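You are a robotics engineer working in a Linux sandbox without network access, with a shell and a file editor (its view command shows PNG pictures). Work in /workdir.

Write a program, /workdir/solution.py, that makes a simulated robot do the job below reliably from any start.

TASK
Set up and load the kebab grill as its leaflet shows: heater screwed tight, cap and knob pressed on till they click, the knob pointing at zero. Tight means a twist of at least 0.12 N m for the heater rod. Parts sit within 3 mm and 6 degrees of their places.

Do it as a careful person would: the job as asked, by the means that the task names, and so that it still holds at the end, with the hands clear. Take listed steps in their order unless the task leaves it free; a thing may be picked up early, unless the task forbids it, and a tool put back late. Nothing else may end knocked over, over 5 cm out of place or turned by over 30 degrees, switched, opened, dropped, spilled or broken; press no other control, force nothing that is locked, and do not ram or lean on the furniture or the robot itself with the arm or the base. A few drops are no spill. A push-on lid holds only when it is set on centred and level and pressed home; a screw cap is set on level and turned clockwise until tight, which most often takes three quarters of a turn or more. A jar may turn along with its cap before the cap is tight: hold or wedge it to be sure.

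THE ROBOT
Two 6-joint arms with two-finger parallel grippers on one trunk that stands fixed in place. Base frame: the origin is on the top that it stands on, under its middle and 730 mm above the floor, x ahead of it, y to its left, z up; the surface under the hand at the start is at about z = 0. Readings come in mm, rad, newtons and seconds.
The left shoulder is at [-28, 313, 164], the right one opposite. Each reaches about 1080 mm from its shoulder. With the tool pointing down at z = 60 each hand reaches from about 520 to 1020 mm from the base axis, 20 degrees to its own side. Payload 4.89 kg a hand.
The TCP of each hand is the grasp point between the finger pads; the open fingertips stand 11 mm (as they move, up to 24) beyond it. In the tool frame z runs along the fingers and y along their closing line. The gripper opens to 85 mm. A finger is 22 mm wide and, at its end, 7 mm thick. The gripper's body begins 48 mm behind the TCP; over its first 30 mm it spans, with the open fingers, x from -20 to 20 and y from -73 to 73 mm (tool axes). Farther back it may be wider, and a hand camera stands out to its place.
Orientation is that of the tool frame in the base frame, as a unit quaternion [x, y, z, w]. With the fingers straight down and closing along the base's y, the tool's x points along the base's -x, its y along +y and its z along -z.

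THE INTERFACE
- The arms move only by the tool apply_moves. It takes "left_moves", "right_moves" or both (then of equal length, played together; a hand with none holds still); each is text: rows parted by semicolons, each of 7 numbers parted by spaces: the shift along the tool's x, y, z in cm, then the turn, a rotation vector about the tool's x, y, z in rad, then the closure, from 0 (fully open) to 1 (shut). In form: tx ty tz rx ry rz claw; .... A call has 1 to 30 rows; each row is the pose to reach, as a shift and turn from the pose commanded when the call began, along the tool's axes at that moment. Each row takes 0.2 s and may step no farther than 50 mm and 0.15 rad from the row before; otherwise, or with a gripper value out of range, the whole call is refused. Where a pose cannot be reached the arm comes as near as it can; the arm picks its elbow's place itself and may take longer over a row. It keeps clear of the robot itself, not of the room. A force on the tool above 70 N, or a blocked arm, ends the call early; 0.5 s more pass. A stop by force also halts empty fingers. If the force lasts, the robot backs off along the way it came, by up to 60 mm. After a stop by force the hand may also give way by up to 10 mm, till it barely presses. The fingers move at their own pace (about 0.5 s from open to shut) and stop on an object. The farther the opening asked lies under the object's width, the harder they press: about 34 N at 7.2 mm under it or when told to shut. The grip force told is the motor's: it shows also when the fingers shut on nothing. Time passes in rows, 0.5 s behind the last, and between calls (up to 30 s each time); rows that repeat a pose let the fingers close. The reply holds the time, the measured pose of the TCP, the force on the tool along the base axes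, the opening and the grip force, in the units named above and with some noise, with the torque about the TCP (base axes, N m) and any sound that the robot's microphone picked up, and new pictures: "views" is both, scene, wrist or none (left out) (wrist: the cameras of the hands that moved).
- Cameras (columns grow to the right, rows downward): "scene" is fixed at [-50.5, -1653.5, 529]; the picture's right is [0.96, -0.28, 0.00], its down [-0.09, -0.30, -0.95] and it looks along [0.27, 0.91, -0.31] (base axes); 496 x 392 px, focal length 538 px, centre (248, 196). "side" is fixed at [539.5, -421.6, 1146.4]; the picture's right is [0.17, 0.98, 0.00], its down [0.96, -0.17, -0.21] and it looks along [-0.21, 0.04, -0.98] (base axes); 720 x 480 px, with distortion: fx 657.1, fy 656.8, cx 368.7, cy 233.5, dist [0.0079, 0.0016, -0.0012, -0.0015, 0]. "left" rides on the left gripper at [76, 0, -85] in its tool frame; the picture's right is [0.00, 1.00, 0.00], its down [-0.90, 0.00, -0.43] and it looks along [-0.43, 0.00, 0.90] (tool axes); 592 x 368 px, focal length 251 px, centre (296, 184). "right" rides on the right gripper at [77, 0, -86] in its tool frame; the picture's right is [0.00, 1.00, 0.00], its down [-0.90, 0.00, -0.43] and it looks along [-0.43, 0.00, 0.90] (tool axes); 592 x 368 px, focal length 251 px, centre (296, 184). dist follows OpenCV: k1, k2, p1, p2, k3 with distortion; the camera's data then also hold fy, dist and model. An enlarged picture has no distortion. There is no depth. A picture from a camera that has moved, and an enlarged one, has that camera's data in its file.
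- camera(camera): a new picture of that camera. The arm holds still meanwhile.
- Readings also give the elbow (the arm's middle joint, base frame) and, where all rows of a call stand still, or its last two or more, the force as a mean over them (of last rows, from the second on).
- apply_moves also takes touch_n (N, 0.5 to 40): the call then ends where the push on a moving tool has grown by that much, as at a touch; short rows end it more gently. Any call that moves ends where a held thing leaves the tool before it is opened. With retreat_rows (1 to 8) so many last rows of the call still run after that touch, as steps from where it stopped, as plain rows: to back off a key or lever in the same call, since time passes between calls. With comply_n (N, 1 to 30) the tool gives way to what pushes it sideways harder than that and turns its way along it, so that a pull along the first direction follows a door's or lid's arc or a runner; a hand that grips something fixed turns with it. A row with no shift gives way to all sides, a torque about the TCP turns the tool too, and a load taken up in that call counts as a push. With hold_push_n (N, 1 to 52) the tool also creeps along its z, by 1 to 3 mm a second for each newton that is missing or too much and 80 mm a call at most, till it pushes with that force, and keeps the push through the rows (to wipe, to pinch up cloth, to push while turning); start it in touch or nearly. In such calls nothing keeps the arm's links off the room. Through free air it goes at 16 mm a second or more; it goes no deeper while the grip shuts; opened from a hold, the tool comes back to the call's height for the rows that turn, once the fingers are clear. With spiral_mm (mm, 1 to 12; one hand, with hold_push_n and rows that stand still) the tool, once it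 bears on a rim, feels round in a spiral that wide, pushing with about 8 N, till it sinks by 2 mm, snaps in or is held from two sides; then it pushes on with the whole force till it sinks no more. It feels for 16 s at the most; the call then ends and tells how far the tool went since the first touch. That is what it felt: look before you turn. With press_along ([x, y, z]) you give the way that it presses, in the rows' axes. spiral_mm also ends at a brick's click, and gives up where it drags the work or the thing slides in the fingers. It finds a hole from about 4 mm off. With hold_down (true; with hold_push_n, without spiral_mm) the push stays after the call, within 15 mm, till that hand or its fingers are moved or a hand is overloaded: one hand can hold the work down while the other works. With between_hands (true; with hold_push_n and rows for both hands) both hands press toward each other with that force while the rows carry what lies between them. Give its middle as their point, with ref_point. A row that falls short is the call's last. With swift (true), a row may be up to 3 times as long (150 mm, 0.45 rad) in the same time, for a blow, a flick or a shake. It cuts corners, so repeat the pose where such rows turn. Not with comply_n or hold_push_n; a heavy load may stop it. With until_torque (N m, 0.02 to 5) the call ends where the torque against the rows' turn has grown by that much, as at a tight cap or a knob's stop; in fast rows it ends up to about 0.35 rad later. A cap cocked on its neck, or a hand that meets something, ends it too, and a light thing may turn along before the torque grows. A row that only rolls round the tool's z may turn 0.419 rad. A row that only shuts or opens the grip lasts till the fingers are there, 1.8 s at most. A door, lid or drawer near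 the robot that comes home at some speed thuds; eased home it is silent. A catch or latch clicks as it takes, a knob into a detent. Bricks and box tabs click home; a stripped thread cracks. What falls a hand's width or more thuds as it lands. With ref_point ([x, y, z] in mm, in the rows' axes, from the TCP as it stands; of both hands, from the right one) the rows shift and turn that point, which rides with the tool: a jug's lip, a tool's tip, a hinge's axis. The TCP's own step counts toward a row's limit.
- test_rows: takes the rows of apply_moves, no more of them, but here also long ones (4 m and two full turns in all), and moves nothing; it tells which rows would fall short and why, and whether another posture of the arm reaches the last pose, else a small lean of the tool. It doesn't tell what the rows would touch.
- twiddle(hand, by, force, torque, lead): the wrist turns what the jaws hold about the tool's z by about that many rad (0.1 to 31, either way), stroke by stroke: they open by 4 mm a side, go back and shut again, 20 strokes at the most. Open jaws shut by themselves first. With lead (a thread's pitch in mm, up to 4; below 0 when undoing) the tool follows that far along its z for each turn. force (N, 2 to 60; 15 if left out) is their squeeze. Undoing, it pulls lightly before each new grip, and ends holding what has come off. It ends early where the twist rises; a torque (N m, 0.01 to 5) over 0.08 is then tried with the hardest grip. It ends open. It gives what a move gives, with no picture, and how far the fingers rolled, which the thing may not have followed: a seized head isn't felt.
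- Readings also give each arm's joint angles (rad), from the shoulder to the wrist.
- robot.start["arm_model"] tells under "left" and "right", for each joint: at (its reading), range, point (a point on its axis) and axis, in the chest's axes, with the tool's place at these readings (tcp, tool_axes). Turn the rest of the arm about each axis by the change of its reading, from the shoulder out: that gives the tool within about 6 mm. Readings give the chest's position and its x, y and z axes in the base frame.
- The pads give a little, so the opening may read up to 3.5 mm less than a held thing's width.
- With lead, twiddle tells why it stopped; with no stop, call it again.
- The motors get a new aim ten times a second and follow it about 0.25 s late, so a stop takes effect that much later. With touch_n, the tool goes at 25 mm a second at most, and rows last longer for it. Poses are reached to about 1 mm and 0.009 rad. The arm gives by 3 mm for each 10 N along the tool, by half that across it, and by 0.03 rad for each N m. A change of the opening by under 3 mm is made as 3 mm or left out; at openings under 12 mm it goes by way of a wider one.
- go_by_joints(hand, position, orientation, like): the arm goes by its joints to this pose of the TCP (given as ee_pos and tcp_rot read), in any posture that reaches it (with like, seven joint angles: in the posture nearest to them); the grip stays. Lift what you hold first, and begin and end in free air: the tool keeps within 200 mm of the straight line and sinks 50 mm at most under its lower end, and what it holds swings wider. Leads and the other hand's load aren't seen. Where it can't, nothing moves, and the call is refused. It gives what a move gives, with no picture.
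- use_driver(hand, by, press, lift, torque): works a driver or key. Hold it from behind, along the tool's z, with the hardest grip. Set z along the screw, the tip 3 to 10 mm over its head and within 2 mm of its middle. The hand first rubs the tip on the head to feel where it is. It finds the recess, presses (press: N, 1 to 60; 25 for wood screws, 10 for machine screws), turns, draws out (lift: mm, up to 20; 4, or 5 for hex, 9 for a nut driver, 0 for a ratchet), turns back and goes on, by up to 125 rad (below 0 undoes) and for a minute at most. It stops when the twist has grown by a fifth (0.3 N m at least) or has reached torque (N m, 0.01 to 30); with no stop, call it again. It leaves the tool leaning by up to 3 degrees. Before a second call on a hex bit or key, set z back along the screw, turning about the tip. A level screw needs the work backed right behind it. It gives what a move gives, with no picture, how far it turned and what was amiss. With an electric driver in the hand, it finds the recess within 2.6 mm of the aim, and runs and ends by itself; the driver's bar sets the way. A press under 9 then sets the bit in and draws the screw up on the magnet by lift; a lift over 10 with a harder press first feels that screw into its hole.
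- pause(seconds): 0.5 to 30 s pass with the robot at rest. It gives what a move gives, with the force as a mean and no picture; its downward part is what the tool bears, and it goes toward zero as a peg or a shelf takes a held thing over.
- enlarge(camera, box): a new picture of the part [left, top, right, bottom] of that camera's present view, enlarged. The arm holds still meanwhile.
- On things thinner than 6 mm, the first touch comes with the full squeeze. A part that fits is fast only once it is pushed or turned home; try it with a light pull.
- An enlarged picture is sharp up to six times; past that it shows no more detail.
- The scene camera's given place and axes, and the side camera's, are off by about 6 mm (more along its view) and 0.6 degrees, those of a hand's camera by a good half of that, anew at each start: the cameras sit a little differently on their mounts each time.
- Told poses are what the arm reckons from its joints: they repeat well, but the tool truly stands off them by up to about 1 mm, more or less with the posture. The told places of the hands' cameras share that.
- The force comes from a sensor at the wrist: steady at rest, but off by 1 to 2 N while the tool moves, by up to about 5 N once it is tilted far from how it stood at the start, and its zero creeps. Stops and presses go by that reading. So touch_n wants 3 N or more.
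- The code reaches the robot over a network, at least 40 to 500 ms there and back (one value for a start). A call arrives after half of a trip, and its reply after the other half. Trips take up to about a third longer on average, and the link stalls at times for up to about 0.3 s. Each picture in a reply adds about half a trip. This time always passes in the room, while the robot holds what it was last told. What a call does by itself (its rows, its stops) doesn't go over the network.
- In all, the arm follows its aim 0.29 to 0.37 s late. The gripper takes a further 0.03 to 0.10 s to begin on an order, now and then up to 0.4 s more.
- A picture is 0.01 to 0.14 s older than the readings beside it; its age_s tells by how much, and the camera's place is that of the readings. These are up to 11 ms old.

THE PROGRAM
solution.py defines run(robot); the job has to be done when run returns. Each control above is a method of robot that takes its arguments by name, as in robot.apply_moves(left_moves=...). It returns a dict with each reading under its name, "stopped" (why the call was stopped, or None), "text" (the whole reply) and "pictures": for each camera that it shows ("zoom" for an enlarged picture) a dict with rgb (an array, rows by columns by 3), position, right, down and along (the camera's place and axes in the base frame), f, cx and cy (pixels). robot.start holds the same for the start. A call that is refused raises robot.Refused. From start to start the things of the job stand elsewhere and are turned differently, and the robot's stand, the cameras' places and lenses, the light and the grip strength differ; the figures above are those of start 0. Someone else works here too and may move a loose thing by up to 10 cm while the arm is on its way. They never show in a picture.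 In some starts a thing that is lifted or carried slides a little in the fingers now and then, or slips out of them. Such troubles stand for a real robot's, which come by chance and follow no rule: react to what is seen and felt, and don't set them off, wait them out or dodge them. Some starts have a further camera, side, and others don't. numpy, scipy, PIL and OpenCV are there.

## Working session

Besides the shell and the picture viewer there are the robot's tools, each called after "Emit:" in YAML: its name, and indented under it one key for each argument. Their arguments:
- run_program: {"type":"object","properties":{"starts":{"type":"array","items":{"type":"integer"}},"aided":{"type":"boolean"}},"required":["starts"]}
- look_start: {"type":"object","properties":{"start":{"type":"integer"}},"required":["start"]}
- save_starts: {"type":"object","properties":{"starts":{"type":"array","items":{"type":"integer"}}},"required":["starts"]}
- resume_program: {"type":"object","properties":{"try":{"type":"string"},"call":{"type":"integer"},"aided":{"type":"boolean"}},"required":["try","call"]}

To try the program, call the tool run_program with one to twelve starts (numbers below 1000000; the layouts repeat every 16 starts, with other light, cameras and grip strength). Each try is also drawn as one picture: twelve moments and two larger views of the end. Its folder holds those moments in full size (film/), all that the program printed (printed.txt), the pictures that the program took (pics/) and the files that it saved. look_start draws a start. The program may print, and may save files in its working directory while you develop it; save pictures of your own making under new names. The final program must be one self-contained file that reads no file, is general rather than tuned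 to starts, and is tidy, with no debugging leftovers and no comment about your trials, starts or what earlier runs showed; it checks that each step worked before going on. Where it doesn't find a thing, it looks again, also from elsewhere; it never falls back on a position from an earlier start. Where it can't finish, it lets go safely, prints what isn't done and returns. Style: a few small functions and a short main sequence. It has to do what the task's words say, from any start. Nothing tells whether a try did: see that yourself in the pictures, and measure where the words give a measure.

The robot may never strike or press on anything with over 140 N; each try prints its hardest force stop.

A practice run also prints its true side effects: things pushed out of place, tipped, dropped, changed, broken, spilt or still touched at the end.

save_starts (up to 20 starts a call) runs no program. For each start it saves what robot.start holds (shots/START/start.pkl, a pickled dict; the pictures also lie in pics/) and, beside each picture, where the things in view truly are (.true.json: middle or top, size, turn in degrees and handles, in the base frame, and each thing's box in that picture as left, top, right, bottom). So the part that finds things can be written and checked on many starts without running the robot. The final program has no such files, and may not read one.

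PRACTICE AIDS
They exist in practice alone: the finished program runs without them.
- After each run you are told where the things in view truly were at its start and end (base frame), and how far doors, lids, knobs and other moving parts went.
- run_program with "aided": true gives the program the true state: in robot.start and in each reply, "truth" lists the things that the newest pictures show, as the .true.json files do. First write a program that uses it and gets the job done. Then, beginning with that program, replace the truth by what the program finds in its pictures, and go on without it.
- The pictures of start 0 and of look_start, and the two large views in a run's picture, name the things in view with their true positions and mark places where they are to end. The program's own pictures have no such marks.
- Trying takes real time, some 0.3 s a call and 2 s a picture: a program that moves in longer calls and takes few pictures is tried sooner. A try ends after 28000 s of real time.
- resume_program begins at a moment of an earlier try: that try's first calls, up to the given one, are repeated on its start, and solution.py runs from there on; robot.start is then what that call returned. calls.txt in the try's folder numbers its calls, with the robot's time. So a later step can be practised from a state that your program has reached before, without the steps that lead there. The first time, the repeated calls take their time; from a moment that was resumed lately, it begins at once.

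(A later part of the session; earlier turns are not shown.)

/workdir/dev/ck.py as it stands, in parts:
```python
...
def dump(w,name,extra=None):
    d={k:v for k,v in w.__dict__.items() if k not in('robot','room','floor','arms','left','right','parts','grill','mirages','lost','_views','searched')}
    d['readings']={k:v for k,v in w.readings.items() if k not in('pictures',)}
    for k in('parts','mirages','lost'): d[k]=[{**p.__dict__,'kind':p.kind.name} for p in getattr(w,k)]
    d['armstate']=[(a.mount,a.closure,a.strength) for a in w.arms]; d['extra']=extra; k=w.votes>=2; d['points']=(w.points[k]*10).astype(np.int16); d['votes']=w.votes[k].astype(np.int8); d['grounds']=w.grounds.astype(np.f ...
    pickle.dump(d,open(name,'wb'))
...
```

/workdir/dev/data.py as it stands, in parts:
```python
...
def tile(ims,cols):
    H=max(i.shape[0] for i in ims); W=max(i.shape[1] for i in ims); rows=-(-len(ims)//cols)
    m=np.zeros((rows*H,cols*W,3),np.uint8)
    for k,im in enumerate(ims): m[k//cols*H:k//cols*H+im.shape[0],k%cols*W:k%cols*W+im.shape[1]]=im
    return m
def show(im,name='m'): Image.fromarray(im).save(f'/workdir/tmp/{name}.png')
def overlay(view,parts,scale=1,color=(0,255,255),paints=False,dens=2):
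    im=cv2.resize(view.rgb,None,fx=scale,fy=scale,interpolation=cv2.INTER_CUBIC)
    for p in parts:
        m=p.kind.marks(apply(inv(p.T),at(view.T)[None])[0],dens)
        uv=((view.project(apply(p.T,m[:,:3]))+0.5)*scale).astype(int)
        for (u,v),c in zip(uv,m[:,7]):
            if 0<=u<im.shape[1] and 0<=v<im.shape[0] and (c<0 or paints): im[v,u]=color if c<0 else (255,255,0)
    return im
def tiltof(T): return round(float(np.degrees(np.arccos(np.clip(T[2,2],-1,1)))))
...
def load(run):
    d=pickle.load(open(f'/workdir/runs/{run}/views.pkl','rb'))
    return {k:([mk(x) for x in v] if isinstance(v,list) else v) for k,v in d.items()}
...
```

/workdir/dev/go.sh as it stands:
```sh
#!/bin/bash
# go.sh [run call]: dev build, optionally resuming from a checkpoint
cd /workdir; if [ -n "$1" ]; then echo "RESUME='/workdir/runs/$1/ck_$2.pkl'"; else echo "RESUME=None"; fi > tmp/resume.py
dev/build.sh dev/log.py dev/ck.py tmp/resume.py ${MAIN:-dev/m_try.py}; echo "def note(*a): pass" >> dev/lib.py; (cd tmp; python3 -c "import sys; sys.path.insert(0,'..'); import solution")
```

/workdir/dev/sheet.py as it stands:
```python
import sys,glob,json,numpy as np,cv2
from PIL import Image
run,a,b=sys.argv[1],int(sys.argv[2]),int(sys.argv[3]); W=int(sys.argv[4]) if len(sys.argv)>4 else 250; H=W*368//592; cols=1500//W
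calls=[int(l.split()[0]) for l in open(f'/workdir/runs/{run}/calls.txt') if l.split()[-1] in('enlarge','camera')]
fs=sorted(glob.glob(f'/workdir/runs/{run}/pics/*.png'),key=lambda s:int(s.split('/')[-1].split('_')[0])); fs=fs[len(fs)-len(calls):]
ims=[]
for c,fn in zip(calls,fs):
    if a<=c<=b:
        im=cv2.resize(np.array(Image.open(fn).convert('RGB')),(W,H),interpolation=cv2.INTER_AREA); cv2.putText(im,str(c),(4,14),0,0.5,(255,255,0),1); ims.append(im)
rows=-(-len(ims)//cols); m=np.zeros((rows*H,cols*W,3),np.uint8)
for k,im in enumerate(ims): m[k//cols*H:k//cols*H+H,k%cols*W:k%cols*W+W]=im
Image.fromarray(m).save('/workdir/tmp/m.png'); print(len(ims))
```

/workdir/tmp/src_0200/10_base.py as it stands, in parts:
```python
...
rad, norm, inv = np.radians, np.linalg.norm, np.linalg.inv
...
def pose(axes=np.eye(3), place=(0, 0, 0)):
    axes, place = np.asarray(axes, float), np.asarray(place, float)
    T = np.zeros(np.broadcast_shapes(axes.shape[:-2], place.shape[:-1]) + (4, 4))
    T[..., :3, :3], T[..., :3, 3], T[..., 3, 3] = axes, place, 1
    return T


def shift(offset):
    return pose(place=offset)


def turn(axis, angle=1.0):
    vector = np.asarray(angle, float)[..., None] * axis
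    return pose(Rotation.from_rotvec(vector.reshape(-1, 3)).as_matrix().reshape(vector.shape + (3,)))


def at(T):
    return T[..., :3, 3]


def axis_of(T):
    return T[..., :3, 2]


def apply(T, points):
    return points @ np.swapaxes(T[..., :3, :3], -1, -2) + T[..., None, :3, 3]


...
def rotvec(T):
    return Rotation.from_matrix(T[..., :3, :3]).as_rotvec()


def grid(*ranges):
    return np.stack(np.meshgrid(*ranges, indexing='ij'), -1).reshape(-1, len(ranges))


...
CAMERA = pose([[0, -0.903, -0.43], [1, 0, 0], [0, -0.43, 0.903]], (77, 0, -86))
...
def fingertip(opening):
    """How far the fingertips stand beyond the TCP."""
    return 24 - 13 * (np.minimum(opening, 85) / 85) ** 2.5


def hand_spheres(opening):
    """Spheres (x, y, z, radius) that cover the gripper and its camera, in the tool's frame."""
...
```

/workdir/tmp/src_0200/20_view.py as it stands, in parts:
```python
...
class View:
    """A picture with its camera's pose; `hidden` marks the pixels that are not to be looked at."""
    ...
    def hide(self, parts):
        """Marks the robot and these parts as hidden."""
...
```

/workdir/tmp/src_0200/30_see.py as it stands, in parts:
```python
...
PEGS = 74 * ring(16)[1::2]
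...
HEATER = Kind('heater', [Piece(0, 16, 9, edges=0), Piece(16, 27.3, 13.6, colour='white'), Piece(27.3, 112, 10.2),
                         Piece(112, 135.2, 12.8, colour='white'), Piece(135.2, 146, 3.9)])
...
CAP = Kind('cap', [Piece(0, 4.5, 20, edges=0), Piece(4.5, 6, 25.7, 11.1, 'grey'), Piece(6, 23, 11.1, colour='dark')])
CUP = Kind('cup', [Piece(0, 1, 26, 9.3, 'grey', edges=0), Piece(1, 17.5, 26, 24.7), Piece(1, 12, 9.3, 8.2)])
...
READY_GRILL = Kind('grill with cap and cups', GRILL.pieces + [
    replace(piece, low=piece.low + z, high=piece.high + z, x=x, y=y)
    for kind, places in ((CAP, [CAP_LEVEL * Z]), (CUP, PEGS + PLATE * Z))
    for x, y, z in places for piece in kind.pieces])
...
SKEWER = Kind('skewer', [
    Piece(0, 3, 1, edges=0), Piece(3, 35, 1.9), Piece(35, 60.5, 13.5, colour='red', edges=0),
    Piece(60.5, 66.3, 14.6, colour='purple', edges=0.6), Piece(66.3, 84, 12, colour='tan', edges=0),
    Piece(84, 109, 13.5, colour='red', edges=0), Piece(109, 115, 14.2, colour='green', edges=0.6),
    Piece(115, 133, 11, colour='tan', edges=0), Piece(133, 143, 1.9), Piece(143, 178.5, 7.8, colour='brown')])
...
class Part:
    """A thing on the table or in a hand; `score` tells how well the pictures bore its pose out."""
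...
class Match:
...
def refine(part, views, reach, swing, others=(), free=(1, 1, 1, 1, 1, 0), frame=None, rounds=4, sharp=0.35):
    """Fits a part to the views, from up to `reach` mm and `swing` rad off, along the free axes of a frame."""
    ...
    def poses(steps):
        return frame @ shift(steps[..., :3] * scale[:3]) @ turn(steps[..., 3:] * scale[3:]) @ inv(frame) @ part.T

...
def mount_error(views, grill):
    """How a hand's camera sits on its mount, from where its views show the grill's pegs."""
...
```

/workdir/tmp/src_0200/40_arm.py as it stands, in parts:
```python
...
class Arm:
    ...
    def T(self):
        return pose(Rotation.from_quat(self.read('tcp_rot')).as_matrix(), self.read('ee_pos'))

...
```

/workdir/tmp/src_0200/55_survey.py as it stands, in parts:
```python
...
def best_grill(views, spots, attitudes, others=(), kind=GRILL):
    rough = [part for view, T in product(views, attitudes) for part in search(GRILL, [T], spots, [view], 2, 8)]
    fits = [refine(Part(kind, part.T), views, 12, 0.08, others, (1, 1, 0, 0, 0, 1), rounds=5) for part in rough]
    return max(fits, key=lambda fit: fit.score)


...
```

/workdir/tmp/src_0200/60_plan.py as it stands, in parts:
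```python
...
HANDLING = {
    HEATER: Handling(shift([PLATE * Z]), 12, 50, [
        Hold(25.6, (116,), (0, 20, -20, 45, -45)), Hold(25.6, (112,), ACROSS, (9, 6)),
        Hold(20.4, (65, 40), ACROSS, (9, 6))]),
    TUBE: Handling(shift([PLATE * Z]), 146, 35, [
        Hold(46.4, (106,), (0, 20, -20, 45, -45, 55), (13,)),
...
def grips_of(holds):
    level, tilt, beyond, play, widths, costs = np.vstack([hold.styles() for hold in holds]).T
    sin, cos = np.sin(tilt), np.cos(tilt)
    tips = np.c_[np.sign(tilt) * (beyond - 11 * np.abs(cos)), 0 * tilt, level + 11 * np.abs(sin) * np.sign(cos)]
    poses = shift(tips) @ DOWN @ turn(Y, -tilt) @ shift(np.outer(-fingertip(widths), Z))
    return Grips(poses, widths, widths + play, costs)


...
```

```bash
cd /workdir; python3 dev/sheet.py 065_start173 858 900 500; cat src/40_arm.py
```

```text
8


# ---------------------------------------------------------------- the room and the arms

class Relief:
    """Heights over a grid of cells, and the distance from them."""

    def __init__(self, heights, corner, cell, reach):
        self.heights, self.corner, self.cell = heights, np.r_[corner, 0], cell
        levels = np.arange(0, heights.max() + reach + cell, cell)
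        flat = np.stack([cv2.distanceTransform(np.uint8(heights < z), cv2.DIST_L2, 5) for z in levels])
        flat = np.minimum(flat, reach / cell + 1) ** 2
        squared = flat.copy()
        for k in range(1, int(reach / cell) + 1):
            np.minimum(squared[k:], flat[:-k] + k * k, out=squared[k:])
        self.field = np.moveaxis((np.sqrt(squared) - 0.5) * cell, 0, -1)
        self.reach = reach

    def distance(self, points):
        cells = np.moveaxis((points - self.corner) / self.cell, -1, 0)
        distance = ndimage.map_coordinates(self.field, cells, order=1, cval=self.reach)
        return np.where(distance < self.reach - self.cell, distance, 1e3)

    def height(self, points):
        cells = np.moveaxis((points - self.corner)[..., :2] / self.cell, -1, 0)
        return ndimage.map_coordinates(self.heights, cells, order=0, cval=1e3)


class Arm:
    """One arm: its state, its camera, and its moves; `grasp` is the held part's pose in the tool's frame."""

    def __init__(self, world, side):
        self.world, self.side = world, side
        self.mount = np.eye(4)
        self.held, self.grasp, self.width = None, np.eye(4), 0
        self.closure, self.strength, self.failed = 0.0, 50, []
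        self.base = SHOULDER * MIRROR[side]

    def read(self, name):
        return np.array(self.world.readings[f'{self.side}_{name}'])

    @property
    def T(self):
        return pose(Rotation.from_quat(self.read('tcp_rot')).as_matrix(), self.read('ee_pos'))

    @property
    def q(self):
        return np.delete(self.read('joint angles'), 2)

    @property
    def other(self):
        return next(arm for arm in self.world.arms if arm is not self)

    @contextmanager
    def trying(self, tool):
        """Keeps a tool pose in mind as one to be avoided, if what is done there ends in trouble."""
        self.failed.append(tool)
        yield
        self.failed.pop()

    def spheres(self):
        centres, radii, _ = link_spheres(skeleton(self.side, self.q)[0])
        hand = hand_spheres(self.read('opening'))
        foot = [(*self.base[:2], z, 74) for z in (0, 50, 100, 164)]
        return np.vstack([foot, np.c_[centres, radii + 4], np.c_[apply(self.T, hand[:, :3]), hand[:, 3]]])

    def cylinders(self, q):
        links, tool = skeleton(self.side, q)
        links.append((at(tool) - 110 * axis_of(tool), at(tool) - 10 * axis_of(tool), 100))
        links[2:] = [(a, b, r + 35) for a, b, r in links[2:]]
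        return np.array([cylinder(a - 0.6 * r * unit(b - a), b + 0.6 * r * unit(b - a), r) for a, b, r in links])

    def yaw_towards(self, point):
        x, y, _ = (point - self.base) * MIRROR[self.side]
        return np.arctan2(y, x)

    def yaw_range(self, yaw, solids):
        """How far the shoulder can turn either way from a yaw before it meets one of the solids."""
        q = np.outer(np.arange(-2.9, 2.9, 0.05), np.eye(6)[0])
        centres, radii, numbers = link_spheres(skeleton(self.side, q)[0])
        blocked = q[(cylinder_distance(centres, solids) - radii)[:, numbers == 1].min(1) < 5, 0]
        return blocked[blocked < yaw].max(initial=-3), blocked[blocked >= yaw].min(initial=3)

    def resting(self):
        """Joint angles that keep the arm up, with its shoulder turned off the table as far as there is room."""
        yaws = 1.5, 1.1, 0.7, 0.3, -0.1, -0.9, -1.3, -2.2
        options = np.array([[yaw, -0.4, 0.9, 0.5, np.pi / 2, yaw] for yaw in yaws])
        low, high = self.yaw_range(self.q[0], self.world.solids())
        room = self.clearance(options, self.world.obstacles(self, np.zeros((0, 7))), 85)
        return options[np.argmax(np.minimum(room, 10) + 1e4 * ((low < options[:, 0]) & (options[:, 0] < high)))]

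    def rest(self):
        if np.abs(self.q - self.resting()).max() > 0.1:
            self.travel(self.resting())

    def gaps(self, q, distance, opening=None):
        """How far the spheres of arm, hand and load keep from the robot and from `distance`; their centres and radii.

        With an opening given, the hand counts as empty."""
        hand = hand_spheres(self.read('opening') if opening is None else opening)
        load = Part(self.held.kind, self.grasp).spheres() if self.held and opening is None else np.zeros((0, 4))
        load[:, 3] += 0.08 * norm(load[:, :3], axis=1)
        links, tool = skeleton(self.side, q)
        centres, radii, numbers = link_spheres(links)
        centres = np.concatenate([centres, apply(tool, hand[:, :3]), apply(tool, load[:, :3])], 1)
        radii, numbers = np.r_[radii, hand[:, 3], load[:, 3]], np.r_[numbers, [8] * len(hand), [9] * len(load)]
        gaps, own = distance(centres), numbers < 9
        gaps = np.minimum(gaps, np.where(own & (numbers >= 4), cylinder_distance(centres, FEET), np.inf))
        for k, first, keep_out in ((0, 4, 8), (1, 5, 20), (2, 5, 20), (4, 7, 0)):
            a, b, r = links[k]
            from_link = segment_distance(centres, a, b) - r - keep_out * own
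            gaps = np.minimum(gaps, np.where(numbers >= first, from_link, np.inf))
        head = (at(tool) - TOOL * axis_of(tool) - self.base) * MIRROR[self.side]
        gaps[:, 3] = np.minimum(gaps[:, 3], head[:, 0] * np.cos(q[:, 0]) + head[:, 1] * np.sin(q[:, 0]) + 20)
        return gaps - radii - np.clip(radii / 6 - 1, 0, 5), centres, radii

    def clearance(self, q, distance, opening=None):
        q = np.reshape(q, (-1, 6))
        return np.where(np.isfinite(q).all(1), self.gaps(np.nan_to_num(q), distance, opening)[0].min(1), -1e3)

    def move(self, targets, **options):
        """Plays tool poses as rows; the grip stays as self.closure says."""
        steps = inv(self.T) @ np.asarray(targets)
        return self.play(np.c_[at(steps) / 10, rotvec(steps)], **options)

    def play(self, rows, **options):
        text = ';'.join(' '.join(f'{v:.4f}' for v in (*row, self.closure)) for row in rows)
        return self.world.call('apply_moves', **{f'{self.side}_moves': text}, **options)

    def follow(self, path, speed=32):
        """Goes along a path of joint angles, easing in and out."""
        for start, end in zip(path, path[1:]):
            tools = skeleton(self.side, np.linspace(start, end, 40))[1]
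            steps = inv(tools[:-1]) @ tools[1:]
            pace = max(norm(at(steps), axis=1).max() / speed, norm(rotvec(steps), axis=1).max() / 0.12)
            count = int(39 * max(pace, np.abs(end - start).max() / 39 / 0.14)) + 3
            weights = np.minimum(np.minimum(np.arange(count) + 1, np.arange(count, 0, -1)) / 2.5, 1)
            tools = skeleton(self.side, start + (end - start) * (np.cumsum(weights) / weights.sum())[:, None])[1]
            for rows in np.array_split(tools, (count + 29) // 30):
                reply = self.move(rows)
                if reply['stopped'] or norm(at(self.T) - at(rows[-1])) > 12:
                    raise Trouble(f"the {self.side} arm was held up: {reply['stopped']}")

    def passage(self, ends, distance, margin):
        """A test of straight ways between joint angles; what lacks the margin at an end must gain it as it leaves."""
        tight, places, _ = self.gaps(ends, distance)
        tight = np.minimum(tight, np.maximum(tight.min(1, keepdims=True), 2)) - 1

        def clear(q):
            gaps, centres, _ = self.gaps(q, distance)
            least = (tight + norm(centres[:, None] - places, axis=-1) / 10).min(1)
            return (gaps >= np.minimum(least, margin)).all()

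        def free(a, b):
            if np.isnan(b).any():
                return False
            q = np.linspace(a, b, int(np.abs(b - a) @ (700, 700, 600, 400, 400, 200) / 15) + 2)
            return all(clear(q[k::4]) for k in range(min(4, len(q))))
        return free

    def sprout(self, tree, aim):
        """A branch of a tree and a random step on from it: of the joints towards an aim, or a small one of the tool."""
        if rng.random() < 0.6:
            branch = min(tree, key=lambda b: norm(b[-1] - aim))
            return branch, branch[-1] + (aim - branch[-1]) * min(1, rng.uniform(0.1, 0.8) / norm(aim - branch[-1]))
        branch, (step, swing) = tree[rng.integers(len(tree))], rng.normal(size=(2, 3))
        return branch, joints_for(self.side, shift(40 * step) @ skeleton(self.side, branch[-1])[1] @ turn(0.15 * swing))

    def route(self, goal, distance, margin):
        """A path of joint angles to the goal that keeps clear: straight, over the top, or by two random trees."""
        start = self.q
        free, trees = self.passage(np.array([start, goal]), distance, margin), [[(start,)], [(goal,)]]
        for tree, rise in product(trees, (50, 110, 180)):
            q = joints_for(self.side, shift(rise * Z) @ skeleton(self.side, tree[0][0])[1])
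            tree += [tree[-1] + (q,)] if free(tree[-1][-1], q) else []
        pairs = sorted(product(*trees), key=lambda pair: len(pair[0]) + len(pair[1]))
        path = next((a + b[::-1] for a, b in pairs if free(a[-1], b[-1])), None)
        for k in range(2000):
            if path:
                break
            grown, other = trees[k % 2], trees[1 - k % 2]
            aim = np.clip(start + (goal - start) * rng.random() + rng.normal(size=6) * (0.4 + k / 1000), *LIMITS.T)
            branch, q = self.sprout(grown, aim)
            if free(branch[-1], q):
                grown.append(branch + (q,))
                meeting = min(other, key=lambda b: norm(b[-1] - q))
                if free(q, meeting[-1]):
                    path = (grown[-1] + meeting[::-1])[::-1 if k % 2 else 1]
        if not path:
            return None
        short = [0]
        while short[-1] < len(path) - 1:
            i = short[-1]
            short.append(next(j for j in range(len(path) - 1, i, -1) if j == i + 1 or free(path[i], path[j])))
        return [path[i] for i in short]

    def travel(self, goal):
        distance = self.world.obstacles(self, self.other.cylinders(self.other.q))
        path = np.isfinite(goal).all() and (self.route(goal, distance, 12) or self.route(goal, distance, 3))
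        if not path:
            raise Trouble(f'no free way for the {self.side} arm')
        self.follow(path)

    def glide(self, target, step=20, **options):
        """Moves the tool in a straight line."""
        whole = inv(self.T) @ target
        count = int(max(norm(at(whole)) / step, norm(rotvec(whole)) / 0.08)) + 1
        share = np.linspace(0, 1, min(count, 30) + 1)[1:, None]
        return self.play(share * np.r_[at(whole) / 10, rotvec(whole)], **options)

    def grip(self, opening):
        closure, self.closure = self.closure, float(np.clip(1 - opening / 85, 0, 1))
        if closure != self.closure:
            self.play(np.zeros((1, 6)))

    def close_on(self, width, force, least=0):
        """Shuts the grip on a thing in stages, so that the fingers meet it slowly."""
        for opening in (width + 5, width + 1.7):
            if self.read('opening') > opening + 2.5:
                self.grip(opening)
        self.grip(max(width - 7.2 * force / self.strength, least))
        self.width = width

    def holding(self):
        """The held part, where it is now."""
        return Part(self.held.kind, self.T @ self.grasp)

    def photo(self, points=None, least=0):
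        """A view from the hand's camera: all of it, or enlarged around some points, to a field at least so wide."""
        self.world.call('pause', seconds=0.5)
        if points is None:
            picture = self.world.call('camera', camera=self.side)['pictures'][self.side]
        else:
            wide = self.world.wide[self.side]
            local = apply(inv(self.T @ CAMERA @ self.mount), np.reshape(points, (-1, 3)))
            size = np.array(wide['rgb'].shape[1::-1])
            pixels = np.clip((wide['cx'], wide['cy']) + wide['f'] * local[:, :2] / np.maximum(local[:, 2:], 1), 0, size)
            share = max(*(np.ptp(pixels, axis=0) / size * 1.15), least * wide['f'] / local[:, 2].mean() / size[0])
            half = size * np.clip(share, 1 / 6, 1) / 2
            centre = np.clip((pixels.min(0) + pixels.max(0)) / 2, half, size - half)
            box = np.r_[centre - half, centre + half].round().astype(int).tolist()
            picture = self.world.call('enlarge', camera=self.side, box=box)['pictures']['zoom']
        return View(picture, self, self.world.robot_spheres())
```

View /workdir/tmp/m.png

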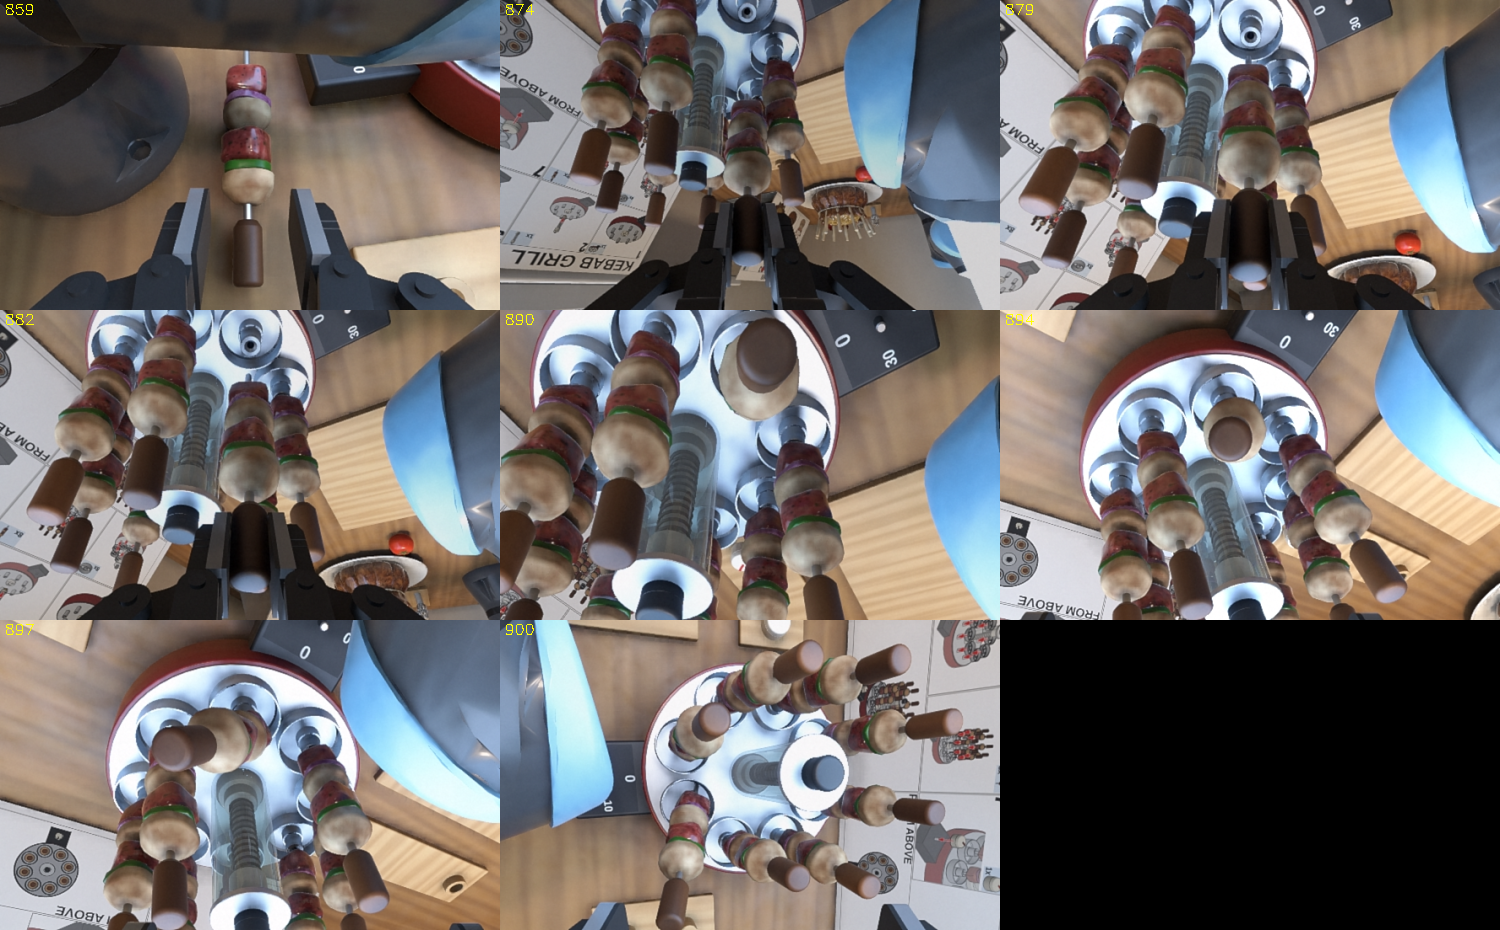

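```bash
cd /workdir/runs; for r in 0[4-6]*; do [ -f $r/log.txt ] && { n=$(grep -c "^confirm skewer" $r/log.txt); m=$(grep -c "skewer does not sit right" $r/log.txt); echo -n "$r:$n/$m "; }; done; echo; grep -h "skewer does not sit right" 0[3-6]*/log.txt | wc -l; grep -l "skewer does not sit right" 0[3-6]*/log.txt; cat ../src/55_survey.py; cat 065_start173/pics/$(ls 065_start173/pics | grep json | tail -1)
```

```text
040_start23:0/0 040_start26:0/0 041_start19:0/0 041_start24:0/0 042_start19:0/0 042_start24:0/0 043_start23:0/0 043_start24:7/0 043_start28:0/0 043_start29:8/0 043_start30:8/0 043_start31:0/0 044_start32:8/0 044_start37:8/0 044_start39:8/0 044_start40:7/0 044_start44:8/0 044_start47:8/0 045_start34:8/0 045_start35:8/0 045_start41:8/0 045_start42:7/0 045_start53:0/0 045_start56:8/0 046_start33:8/0 046_start36:8/0 046_start38:0/0 046_start43:8/0 046_start53:8/0 046_start58:8/0 047_start102:8/0 047_start104:8/0 047_start107:8/0 047_start109:8/0 047_start110:8/0 047_start111:8/0 048_start112:5/0 048_start114:8/0 048_start115:8/0 048_start117:8/0 048_start119:8/0 048_start124:8/0 049_start128:8/0 049_start129:0/0 049_start133:8/0 049_start136:7/0 049_start140:8/0 049_start141:8/0 050_start129:0/0 051_start130:8/0 051_start131:8/0 051_start134:8/0 051_start144:8/0 051_start145:8/0 051_start152:8/0 052_start132:8/0 052_start135:8/0 052_start137:8/0 052_start138:8/0 052_start139:8/0 052_start142:8/0 054_start154:7/0 054_start168:8/0 055_start146:8/0 055_start148:8/0 055_start149:8/0 055_start150:8/0 055_start170:8/0 055_start184:8/0 057_start146:0/0 058_start146:0/0 059_start146:0/0 060_start146:0/0 061_start146:8/0 061_start151:8/0 061_start153:8/0 061_start155:8/0 061_start157:8/0 061_start184:8/0 062_start158:8/0 062_start159:8/0 062_start161:8/0 062_start162:8/0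 062_start186:8/0 062_start200:8/0 063_start163:8/0 063_start164:8/0 063_start165:8/0 063_start166:7/0 063_start172:8/0 063_start176:8/0 064_start166:6/0 
0


# ---------------------------------------------------------------- taking stock

def best_grill(views, spots, attitudes, others=(), kind=GRILL):
    rough = [part for view, T in product(views, attitudes) for part in search(GRILL, [T], spots, [view], 2, 8)]
    fits = [refine(Part(kind, part.T), views, 12, 0.08, others, (1, 1, 0, 0, 0, 1), rounds=5) for part in rough]
    return max(fits, key=lambda fit: fit.score)


def find_grill(world, yaws):
    """Finds the grill from high above, with the shoulders at these yaws, or at others if need be."""
    for more in (0, 0.4, -0.4):
        for arm, yaw in zip(world.arms, np.add(yaws, more)):
            arm.travel(np.array([yaw, 0.05, 0.9, 0.95, np.pi / 2, yaw]))
        views = [arm.photo() for arm in world.arms]
        spots = grid(np.arange(200, 560, 8), np.arange(-800, 400, 8), [0])
        world.grill = best_grill(views, spots, [np.eye(4)])
        if world.grill.score > 0.14:
            world.grill.placed = True
            world.parts = [world.grill]
            world.fence_in()
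            return
    raise Trouble('the grill was not found')


def check_grill(world):
    """Looks whether the grill has been moved or turned."""
    T, turns = world.grill.T, np.linspace(-0.33, 0.33, 7)
    views = world.look(at(T) + PLATE * Z, 380, [520], base=0)
    spots = at(T) + grid(*[np.arange(-112, 113, 8)] * 2, [0])
    fit = best_grill(views, spots, pose(T[:3, :3]) @ turn(Z, turns), world.besides(world.grill), world.grill_kind())
    note('grill', fit.score, at(fit.T) - at(T), np.degrees(rotvec(inv(T) @ fit.T))[2])
    if fit.score > 0.25 and norm(at(fit.T) - at(T)) + 100 * norm(rotvec(inv(T) @ fit.T)) > 3:
        world.move_grill(fit.T)


def calibrate(world, arm):
    """Finds how an arm's camera sits on its mount, from views of the grill from all round."""
    views, middle = [], at(world.grill.T) + PLATE * Z
    for k in range(5):
        wanted = turn(Z, 2.5 * k) @ turn(Y, rad(20)) @ turn(Z, -1.25 * k) @ DOWN
        views += world.look(middle, 230 + 110 * (k % 2), [390], [arm], 0,
                            lambda sights: 12 * norm(rotvec(inv(wanted) @ sights), axis=1))
    arm.mount = mount_error(views, world.grill)
    return views


def usual_box(world, kind):
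    """Where a kind is likely to lie: the skewers right of the grill, the other parts left of it."""
    y = world.grill.middle[1]
    return [(0, y - 600), (640, y + 200)] if kind is SKEWER else [(-40, y + 40), (690, y + 620)]


def survey(world, yaws):
    """Maps the table, calibrates both cameras and takes stock of all parts but the tube; gives the table's views."""
    find_grill(world, yaws)
    pairs, y = [], world.grill.middle[1]
    for offset in (390, 130, -130, -390):
        arm = world.left if offset > 0 and y < -300 else world.right
        if arm is world.right:
            world.left.rest()
        middle = np.array([330, y + offset, 0])
        views = world.look(middle, 560, [None, 780], [arm], 70,
                           lambda sights: 12 * (1 + sights[:, 2, 2]) + 8 * (1 - abs(sights[:, 0, 0])))
        pairs += [(*views[::2], middle), (*views[1::2], middle)]
    views = [view for pair in pairs for view in pair[:2]]
    world.scan(pairs)
    world.take_stock(list(STOCK)[:-1], views, usual_box(world, CUP))
    close = calibrate(world, world.right) + calibrate(world, world.left)
    for view in views + close:
        view.T = view.told @ getattr(world, view.side).mount
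    world.grill.T = refine(world.grill, close, 10, 0.05, free=(1, 1, 0, 0, 0, 1), rounds=6).T
    world.parts = [world.grill]
    world.scan(pairs)
    for kind in (kind for kind in STOCK if kind is not TUBE):
        world.take_stock([kind], views, usual_box(world, kind))
    return views
{"position": [256.6, -628.7, 380.2], "right": [-0.8659, 0.5001, 0.005], "down": [0.4914, 0.8489, 0.1949], "along": [0.0931, 0.1712, -0.9808], "f": 370.0, "cx": 266.6, "cy": 257.6, "age_s": 0.042}
```

```bash
cd /workdir/runs; grep -B1 -A2 "line_up skewer" 061_start157/log.txt | grep -v "^#" | cut -c1-220 | head -60; cat ../dev/ck.py ../dev/log.py
```

```text
  hand 0.23 [0.81, -0.26, 0.05] [0.27, -0.81, -0.03] * 0.24 [0.34, -0.04, 0.96] [0.37, -0.52, -0.26] 
line_up skewer grill 0.41 [-0.59, 0.19, 0.0]
  twist False
--
  hand 0.25 [1.62, 1.15, 0.04] [0.11, -0.82, -0.03] * 0.26 [0.59, 0.9, 2.48] [0.02, -0.14, -0.07] 
line_up skewer grill 0.41 [-1.05, 2.11, 0.0]
  twist False
--
  hand 0.25 [1.41, -0.03, 0.01] [-0.48, 0.07, 0.09] * 0.28 [0.61, -0.09, 3.21] [-0.56, 0.58, 0.43] 
line_up skewer grill 0.36 [0.99, 0.33, 0.0]
  twist False
--
  hand 0.28 [0.35, 1.22, -0.03] [-0.17, -0.08, 0.03] * 0.29 [-1.19, 0.88, 3.99] [-0.28, 0.83, 0.36] 
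line_up skewer grill 0.36 [-0.94, -0.41, 0.0]
  twist False
--
  hand 0.16 [-0.75, -0.42, 0.01] [-0.01, -0.29, -0.01]  0.24 [1.67, -0.47, 0.11] [-0.28, -8.54, 0.29] *
line_up skewer grill 0.37 [1.53, -1.13, 0.0]
  twist False
--
  hand 0.27 [0.48, 0.21, 0.02] [-0.03, -0.15, 0.01] * 0.27 [0.72, 0.21, -0.26] [-0.09, -0.33, -0.04] 
line_up skewer grill 0.38 [-0.11, 0.03, 0.0]
  twist False
--
  hand 0.23 [0.3, -0.1, 0.01] [-0.29, 0.5, 0.04] * 0.24 [-0.04, -0.17, 1.26] [-0.34, 0.71, 0.21] 
line_up skewer grill 0.39 [0.49, 0.33, 0.0]
  twist False
--
  hand 0.24 [0.96, 0.24, 0.01] [-0.2, -0.21, 0.05] * 0.25 [0.02, -0.03, 1.98] [-0.32, 0.29, 0.27] 
line_up skewer grill 0.32 [-0.51, 0.03, 0.0]
  twist False
--
  hand 0.25 [0.72, -0.27, -0.01] [-0.29, -0.46, 0.04] * 0.26 [0.33, -0.49, 0.67] [-0.34, -0.07, 0.38] 
line_up skewer grill 0.34 [0.3, -1.07, 0.0]
  twist False
import pickle
KINDS={k.name:k for k in [GRILL,*STOCK]}
def dump(w,name,extra=None):
    d={k:v for k,v in w.__dict__.items() if k not in('robot','room','floor','arms','left','right','parts','grill','mirages','lost','_views','searched')}
    d['readings']={k:v for k,v in w.readings.items() if k not in('pictures',)}
    for k in('parts','mirages','lost'): d[k]=[{**p.__dict__,'kind':p.kind.name} for p in getattr(w,k)]
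    d['armstate']=[(a.mount,a.closure,a.strength) for a in w.arms]; d['extra']=extra; k=w.votes>=2; d['points']=(w.points[k]*10).astype(np.int16); d['votes']=w.votes[k].astype(np.int8); d['grounds']=w.grounds.astype(np.float16); d.pop('ground',None)
    pickle.dump(d,open(name,'wb'))
def restore(name,robot=None):
    d=pickle.load(open(name,'rb')); w=World.__new__(World); w.__dict__.update(d); w.robot=robot
    w.points=w.points/(10. if w.points.dtype==np.int16 else 1.); w.votes=w.votes.astype(float); w.grounds=np.float32(d['grounds'] if 'grounds' in d else [d['ground'],d['ground']*np.nan,d['ground']*np.nan])
    w.left,w.right=w.arms=[Arm(w,'left'),Arm(w,'right')]
    for a,(m,c,*s) in zip(w.arms,d['armstate']): a.mount,a.closure,a.strength=m,c,(s or [50])[0]
    w.searched=[]; w.clicked=d.get('clicked',False)
    for k in('parts','mirages','lost'): setattr(w,k,[Part(**{**p,'kind':KINDS[p['kind']]}) if isinstance(p,dict) else Part(KINDS[p[0]],*p[1:]) for p in d.get(k,[])])
    w.grill=w.parts[0]
    if 'sill' not in d: w.fence_in()
    if robot: w.readings.update(robot.start)
    w.map_room(); return w

import time as _time, re as _re
_LOG=open('log.txt','w')
def note(*a):
    print(*[np.round(x,2).tolist() if isinstance(x,(np.ndarray,float)) else x for x in a],file=_LOG,flush=True)
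class Logged:
    def __init__(self,robot): self.r,self.start,self.Refused,self.n=robot,robot.start,robot.Refused,0
    def __getattr__(self,name):
        def call(**k):
            self.n+=1
            side=next((s for s in('left','right') if s+'_moves' in k),k.get('hand',k.get('camera')))
            opts={a:b for a,b in k.items() if not a.endswith('_moves') and a not in('hand','camera','views')}
            try: r=getattr(self.r,name)(**k)
            except self.Refused as e:
                self.n-=1; note('REFUSED',name,e); raise
            line=f'#{self.n} {name} {side or ""} {opts or ""}'
            if side and side+'_ee_pos' in r:
                rows=k.get(side+'_moves','').split(';')
                line+=f" rows={len(rows)} last=[{' '.join('%.2f'%float(v) for v in rows[-1].split())}] t={r['clock']} p={r[side+'_ee_pos']} q={[round(v,2) for i,v in enumerate(r[side+'_joint angles']) if i!=2]} F={r[side+'_ft_force']} M={r[side+'_torque']} o={r[side+'_opening']} g={r[side+'_gripper_force']}"
            known=('left joints','right joints','clock','left_','right_','chest','pictures','picture')
            rest=[l for l in r.get('text','').split('\n') if l.strip() and not l.startswith(known)] if name not in('camera','enlarge') else []
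            note(line,'|',' / '.join(rest)[:500])
            return r
        return call
```

```bash
cd /workdir/dev; ./go.sh; cp ../tmp/final_0200.py ../solution.py; cat > _a.py <<'EOF'
from data import *
run='065_start173'
calls=[int(l.split()[0]) for l in open(f'/workdir/runs/{run}/calls.txt') if l.split()[-1] in('enlarge','camera')]
fs=sorted(glob.glob(f'/workdir/runs/{run}/pics/*.png'),key=lambda s:int(s.split('/')[-1].split('_')[0])); print(len(fs),len(calls),[x.split('/')[-1] for x in fs[:34]]); fs=fs[len(fs)-len(calls):]
for c,fn in list(zip(calls,fs))[:32]:
    j=json.load(open(fn[:-4]+'.json')); print(c,fn.split('/')[-1],j['position'],j['along'],j['f'])
for c,fn in list(zip(calls,fs)):
    if 850<c<905: j=json.load(open(fn[:-4]+'.json')); print(c,fn.split('/')[-1],j['position'],j['along'],j['f'])
EOF
python3 _a.py; cat ../runs/065_start173/printed.txt | head; ls ../runs/065_start173/film
```

```text
294 290 ['000_scene.png', '000_left.png', '000_right.png', '000_side.png', '012_left.png', '015_right.png', '019_left.png', '021_zoom.png', '025_left.png', '027_zoom.png', '031_left.png', '033_zoom.png', '037_left.png', '039_zoom.png', '045_right.png', '047_zoom.png', '050_right.png', '053_zoom.png', '056_right.png', '059_zoom.png', '062_right.png', '064_zoom.png', '068_zoom.png', '072_zoom.png', '077_zoom.png', '080_zoom.png', '084_zoom.png', '091_zoom.png', '096_zoom.png', '099_zoom.png', '103_zoom.png', '106_zoom.png', '110_zoom.png', '113_zoom.png']
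10 012_left.png [239.9, 37.9, 661.4] [0.4289, 0.0012, -0.9033] 251.4
12 015_right.png [242.6, -800.0, 661.3] [0.4312, -0.0002, -0.9023] 251.4
15 019_left.png [294.9, 0.8, 560.2] [0.0024, -0.1951, -0.9808] 251.4
17 021_zoom.png [294.9, 0.7, 560.2] [0.0023, -0.195, -0.9808] 416.7
20 025_left.png [364.7, 2.4, 560.6] [0.0019, -0.1951, -0.9808] 251.4
22 027_zoom.png [364.7, 2.4, 560.5] [0.0019, -0.1951, -0.9808] 416.7
25 031_left.png [364.6, -259.3, 559.8] [0.0003, 0.1975, -0.9803] 251.4
27 033_zoom.png [364.7, -259.4, 559.8] [0.0003, 0.1975, -0.9803] 414.9
30 037_left.png [294.5, -257.8, 560.7] [-0.0009, 0.1896, -0.9819] 251.4
32 039_zoom.png [294.5, -257.8, 560.7] [-0.0009, 0.1895, -0.9819] 416.9
36 045_right.png [295.9, -519.2, 559.7] [-0.0018, -0.195, -0.9808] 251.4
38 047_zoom.png [295.9, -519.2, 559.7] [-0.0019, -0.1951, -0.9807] 415.7
41 050_right.png [364.3, -519.2, 560.8] [0.0038, -0.1878, -0.9822] 251.4
43 053_zoom.png [364.3, -519.2, 560.8] [0.0038, -0.1877, -0.9823] 416.7
46 056_right.png [295.1, -778.6, 560.3] [-0.0036, -0.1953, -0.9808] 251.4
48 059_zoom.png [295.1, -778.6, 560.3] [-0.0037, -0.1953, -0.9808] 416.9
51 062_right.png [364.3, -779.7, 560.1] [0.0019, -0.1865, -0.9824] 251.4
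53 064_zoom.png [364.4, -779.7, 560.1] [0.0019, -0.1865, -0.9824] 418.0
56 068_zoom.png [463.5, -389.7, 267.0] [-0.303, 0.188, -0.9343] 340.1
59 072_zoom.png [318.5, -313.8, 374.1] [0.0526, -0.1259, -0.9907] 505.5
63 077_zoom.png [393.1, -460.4, 268.5] [-0.0945, 0.1481, -0.9844] 342.6
66 080_zoom.png [392.8, -283.2, 373.4] [0.0946, -0.4626, -0.8815] 505.5
69 084_zoom.png [343.0, -439.0, 269.3] [0.3718, 0.3037, -0.8772] 342.6
74 091_zoom.png [463.3, -388.7, 270.9] [-0.3041, 0.1888, -0.9337] 345.2
78 096_zoom.png [318.3, -314.1, 374.0] [0.0527, -0.1284, -0.9903] 505.5
81 099_zoom.png [341.3, -338.5, 269.4] [0.1222, -0.3769, -0.9181] 342.9
84 103_zoom.png [393.2, -189.0, 325.0] [0.0943, -0.7118, -0.6961] 504.5
87 106_zoom.png [321.2, -388.4, 269.9] [0.4608, 0.0937, -0.8825] 343.7
90 110_zoom.png [501.8, 30.8, 339.2] [0.1639, -0.0965, -0.9817] 449.1
93 113_zoom.png [531.1, 83.2, 339.3] [0.1638, -0.097, -0.9818] 449.6
96 116_zoom.png [401.5, -53.6, 355.7] [0.0958, -0.1655, -0.9815] 451.0
99 120_zoom.png [452.9, -23.3, 356.0] [0.0973, -0.1648, -0.9816] 451.0
852 907_zoom.png [154.3, -516.3, 265.0] [0.1666, -0.0932, -0.9816] 444.8
855 910_zoom.png [185.2, -464.5, 264.2] [0.1633, -0.0954, -0.982] 444.2
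859 914_zoom.png [161.7, -560.2, 216.6] [0.0479, 0.4053, -0.9129] 413.0
874 929_zoom.png [265.0, -535.9, 284.9] [0.4261, 0.8051, -0.4127] 287.9
879 934_zoom.png [269.0, -527.0, 306.3] [0.3594, 0.6659, -0.6538] 376.8
882 938_zoom.png [269.2, -528.9, 302.7] [0.3674, 0.6885, -0.6253] 363.9
890 946_zoom.png [268.3, -528.4, 328.0] [0.3673, 0.6884, -0.6255] 516.7
894 950_zoom.png [236.2, -553.5, 338.4] [0.5481, 0.4737, -0.6894] 491.2
897 953_zoom.png [204.5, -502.7, 347.0] [0.5481, 0.4738, -0.6893] 489.5
900 956_zoom.png [273.4, -394.2, 411.8] [0.305, -0.1856, -0.9341] 427.7
903 959_zoom.png [411.6, -295.9, 635.9] [-0.3006, -0.377, -0.8761] 398.8
Stopped: a skewer was not found.
Not in place: 1 x skewer, 1 x knob.
00_0s.png
01_52s.png
02_125s.png
03_248s.png
04_508s.png
05_701s.png
06_1069s.png
07_1388s.png
08_1708s.png
09_2104s.png
10_2456s.png
11_2871s.png
```

```bash
cd /workdir/dev; cat > r173.py <<'EOF'
from data import *
run='065_start173'
calls=[int(l.split()[0]) for l in open(f'/workdir/runs/{run}/calls.txt') if l.split()[-1] in('enlarge','camera')]
fs=sorted(glob.glob(f'/workdir/runs/{run}/pics/*.png'),key=lambda s:int(s.split('/')[-1].split('_')[0])); fs=fs[len(fs)-len(calls):]
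F=dict(zip(calls,fs))
class A: side='right'; mount=np.eye(4)
def V(c,opening=85):
    fn=F[c]; j=json.load(open(fn[:-4]+'.json')); j['rgb']=np.array(Image.open(fn).convert('RGB'))
    v=View(j,A,np.zeros((0,4))); v.tool=v.told@inv(CAMERA); h=hand_spheres(opening)
    v.robot=np.c_[apply(v.tool,h[:,:3]),h[:,3]]; v.hide(()); return v
EOF
cat > _a.py <<'EOF'
from r173 import *
vs=[V(c) for c in (56,59,63,66,69)]
g=best_grill(vs[:2],grid(np.arange(300,420,8),np.arange(-420,-300,8),[0]),[np.eye(4)]); print(g.score,at(g.T),rotvec(g.T))
M=mount_error(vs,g); print(at(M),np.degrees(rotvec(M))); A.mount=M
vs=[V(c) for c in (56,59,63,66,69)]; g=refine(g,vs,10,0.05,free=(1,1,0,0,0,1),rounds=6); print(g.score,at(g.T),np.degrees(rotvec(g.T)))
vs=[V(c) for c in (900,903)]
g2=best_grill(vs,at(g.T)+grid(*[np.arange(-48,49,8)]*2,[0]),pose(g.T[:3,:3])@turn(Z,np.linspace(-.44,.44,9)),kind=READY_GRILL); print(g2.score,at(g2.T),np.degrees(rotvec(g2.T)))
print(apply(g2.T,PEGS))
pickle.dump((M,g2.T),open('/workdir/tmp/173.pkl','wb'))
EOF
python3 _a.py
```

```text
0.4858190109201407 [ 388.12 -391.64    0.  ] [0.   0.   0.01]
[-2.72  0.03 -2.8 ] [-0.07  0.19  0.15]
0.6147777248807648 [ 389.56 -391.29    0.  ] [0.   0.   0.63]
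0.21184394836088466 [ 391.9  -392.78    0.  ] [0.   0.   2.54]
[[ 458.95 -361.46    0.  ]
 [ 417.17 -323.23    0.  ]
 [ 360.58 -325.74    0.  ]
 [ 322.35 -367.52    0.  ]
 [ 324.86 -424.1     0.  ]
 [ 366.64 -462.34    0.  ]
 [ 423.22 -459.83    0.  ]
 [ 461.46 -418.04    0.  ]]
```

```bash
cd /workdir/dev; cat > _a.py <<'EOF'
from r173 import *
M,G=pickle.load(open('/workdir/tmp/173.pkl','rb')); A.mount=M
seats=G@HANDLING[SKEWER].seats
placed=[Part(SKEWER,s) for k,s in enumerate(seats) if k!=4]+[Part(CAP,G@HANDLING[CAP].seats[0]),Part(HEATER,G@HANDLING[HEATER].seats[0])]+[Part(CUP,s) for s in seats]
grips=grips_of(HANDLING[SKEWER].holds[:1])
ims=[]
for c in (874,879,882):
    v=V(c,14); pads=v.tool@shift((fingertip(16)-11)*Z)
    print(c,at(v.tool),axis_of(v.tool))
    res=[]
    for k in (0,):
        nominal=v.tool@inv(grips.poses[k])
        for pv in np.arange(-0.45,0.46,0.03):
            P=Part(SKEWER,pads@turn(Y,pv)@inv(pads)@nominal)
            r=refine(P,[v],4,0.03,placed,(1,0.3,1,0.1,1,0.1),pads,5,0.2)
            s=inv(pads)@r.T@inv(nominal)@pads
            res.append((r.score,r,s))
    res.sort(key=lambda x:-x[0])
    for sc,r,s in res[:8]: print('  ',round(sc,3),at(s),np.degrees(rotvec(s)),'tip',at(r.T)-at(seats[4]),tiltof(r.T))
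    ims.append(overlay(v,[res[0][1]],1.25))
show(tile(ims,2))
EOF
python3 _a.py
```

```text
874 [ 318.38 -434.84  268.84] [ 0.3   0.57 -0.76]
   0.131 [ 4.59 -1.14 -3.01] [ -0.06 -22.69   0.01] tip [26.69 49.06 61.89] 23
   0.131 [ 4.25 -1.13 -2.67] [ -0.03 -22.47   0.02] tip [26.69 48.94 61.59] 23
   0.127 [ 4.98 -1.17 -3.44] [ -0.06 -22.93   0.03] tip [26.71 49.08 62.24] 23
   0.123 [-0.78 -0.39  4.74] [ -0.08 -16.58   0.02] tip [22.77 43.34 53.28] 17
   0.122 [-0.56 -0.44  4.5 ] [ -0.07 -16.76   0.02] tip [22.93 43.44 53.48] 17
   0.122 [-1.16 -0.39  5.24] [ -0.05 -16.32   0.02] tip [22.8  43.25 52.93] 17
   0.121 [-0.13 -0.47  3.84] [ -0.06 -16.99   0.02] tip [22.91 43.3  53.92] 17
   0.118 [ 3.02 -0.93 -1.47] [ -0.02 -19.18   0.01] tip [23.39 43.   57.99] 19
879 [ 318.29 -434.21  258.53] [ 0.2   0.35 -0.92]
   0.203 [ 7.01 -0.1  -2.91] [ -0.05 -24.36   0.04] tip [ 6.68  9.51 38.28] 8
   0.198 [ 7.28 -0.11 -3.21] [ -0.05 -24.56   0.05] tip [ 6.75  9.68 38.54] 8
   0.197 [ 5.89  0.01 -1.57] [ -0.02 -23.5    0.02] tip [ 6.3   8.8  37.13] 7
   0.195 [ 5.6   0.03 -1.24] [ -0.02 -23.19  -0.  ] tip [ 6.11  8.39 36.82] 7
   0.186 [-1.68 -0.29  5.26] [ -0.03 -13.87   0.03] tip [-1.36 -6.63 32.22] 3
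   0.185 [-1.29 -0.34  4.66] [ -0.02 -14.13   0.07] tip [-1.3  -6.51 32.6 ] 3
   0.183 [-2.36 -0.22  6.26] [ -0.03 -13.47   0.06] tip [-1.5  -6.67 31.6 ] 3
   0.182 [-2.09 -0.25  6.01] [ -0.03 -13.67   0.04] tip [-1.36 -6.48 31.7 ] 3
882 [ 319.05 -434.49  258.85] [ 0.21  0.38 -0.9 ]
   0.205 [ 5.9   0.17 -1.84] [ -0.03 -23.36   0.  ] tip [ 8.85 14.15 38.57] 9
   0.205 [ 5.9   0.16 -1.78] [ -0.04 -23.4    0.03] tip [ 8.87 14.29 38.53] 9
   0.204 [ 5.76  0.17 -1.69] [ -0.04 -23.26   0.02] tip [ 8.79 14.11 38.45] 9
   0.203 [ 5.63  0.14 -1.5 ] [ -0.03 -23.22   0.03] tip [ 8.85 14.17 38.31] 9
   0.162 [-1.09 -0.4   4.61] [  0.02 -19.18   0.01] tip [ 8.35 11.62 34.11] 5
   0.154 [ 1.38 -0.74  2.29] [  0.08 -24.25  -0.05] tip [13.84 20.94 37.31] 10
   0.143 [-3.16 -0.34  5.73] [ -0.04 -10.57  -0.01] tip [-1.84 -7.57 33.19] 4
   0.143 [-2.94 -0.36  5.47] [ -0.02 -10.73   0.01] tip [-1.75 -7.48 33.31] 4
```

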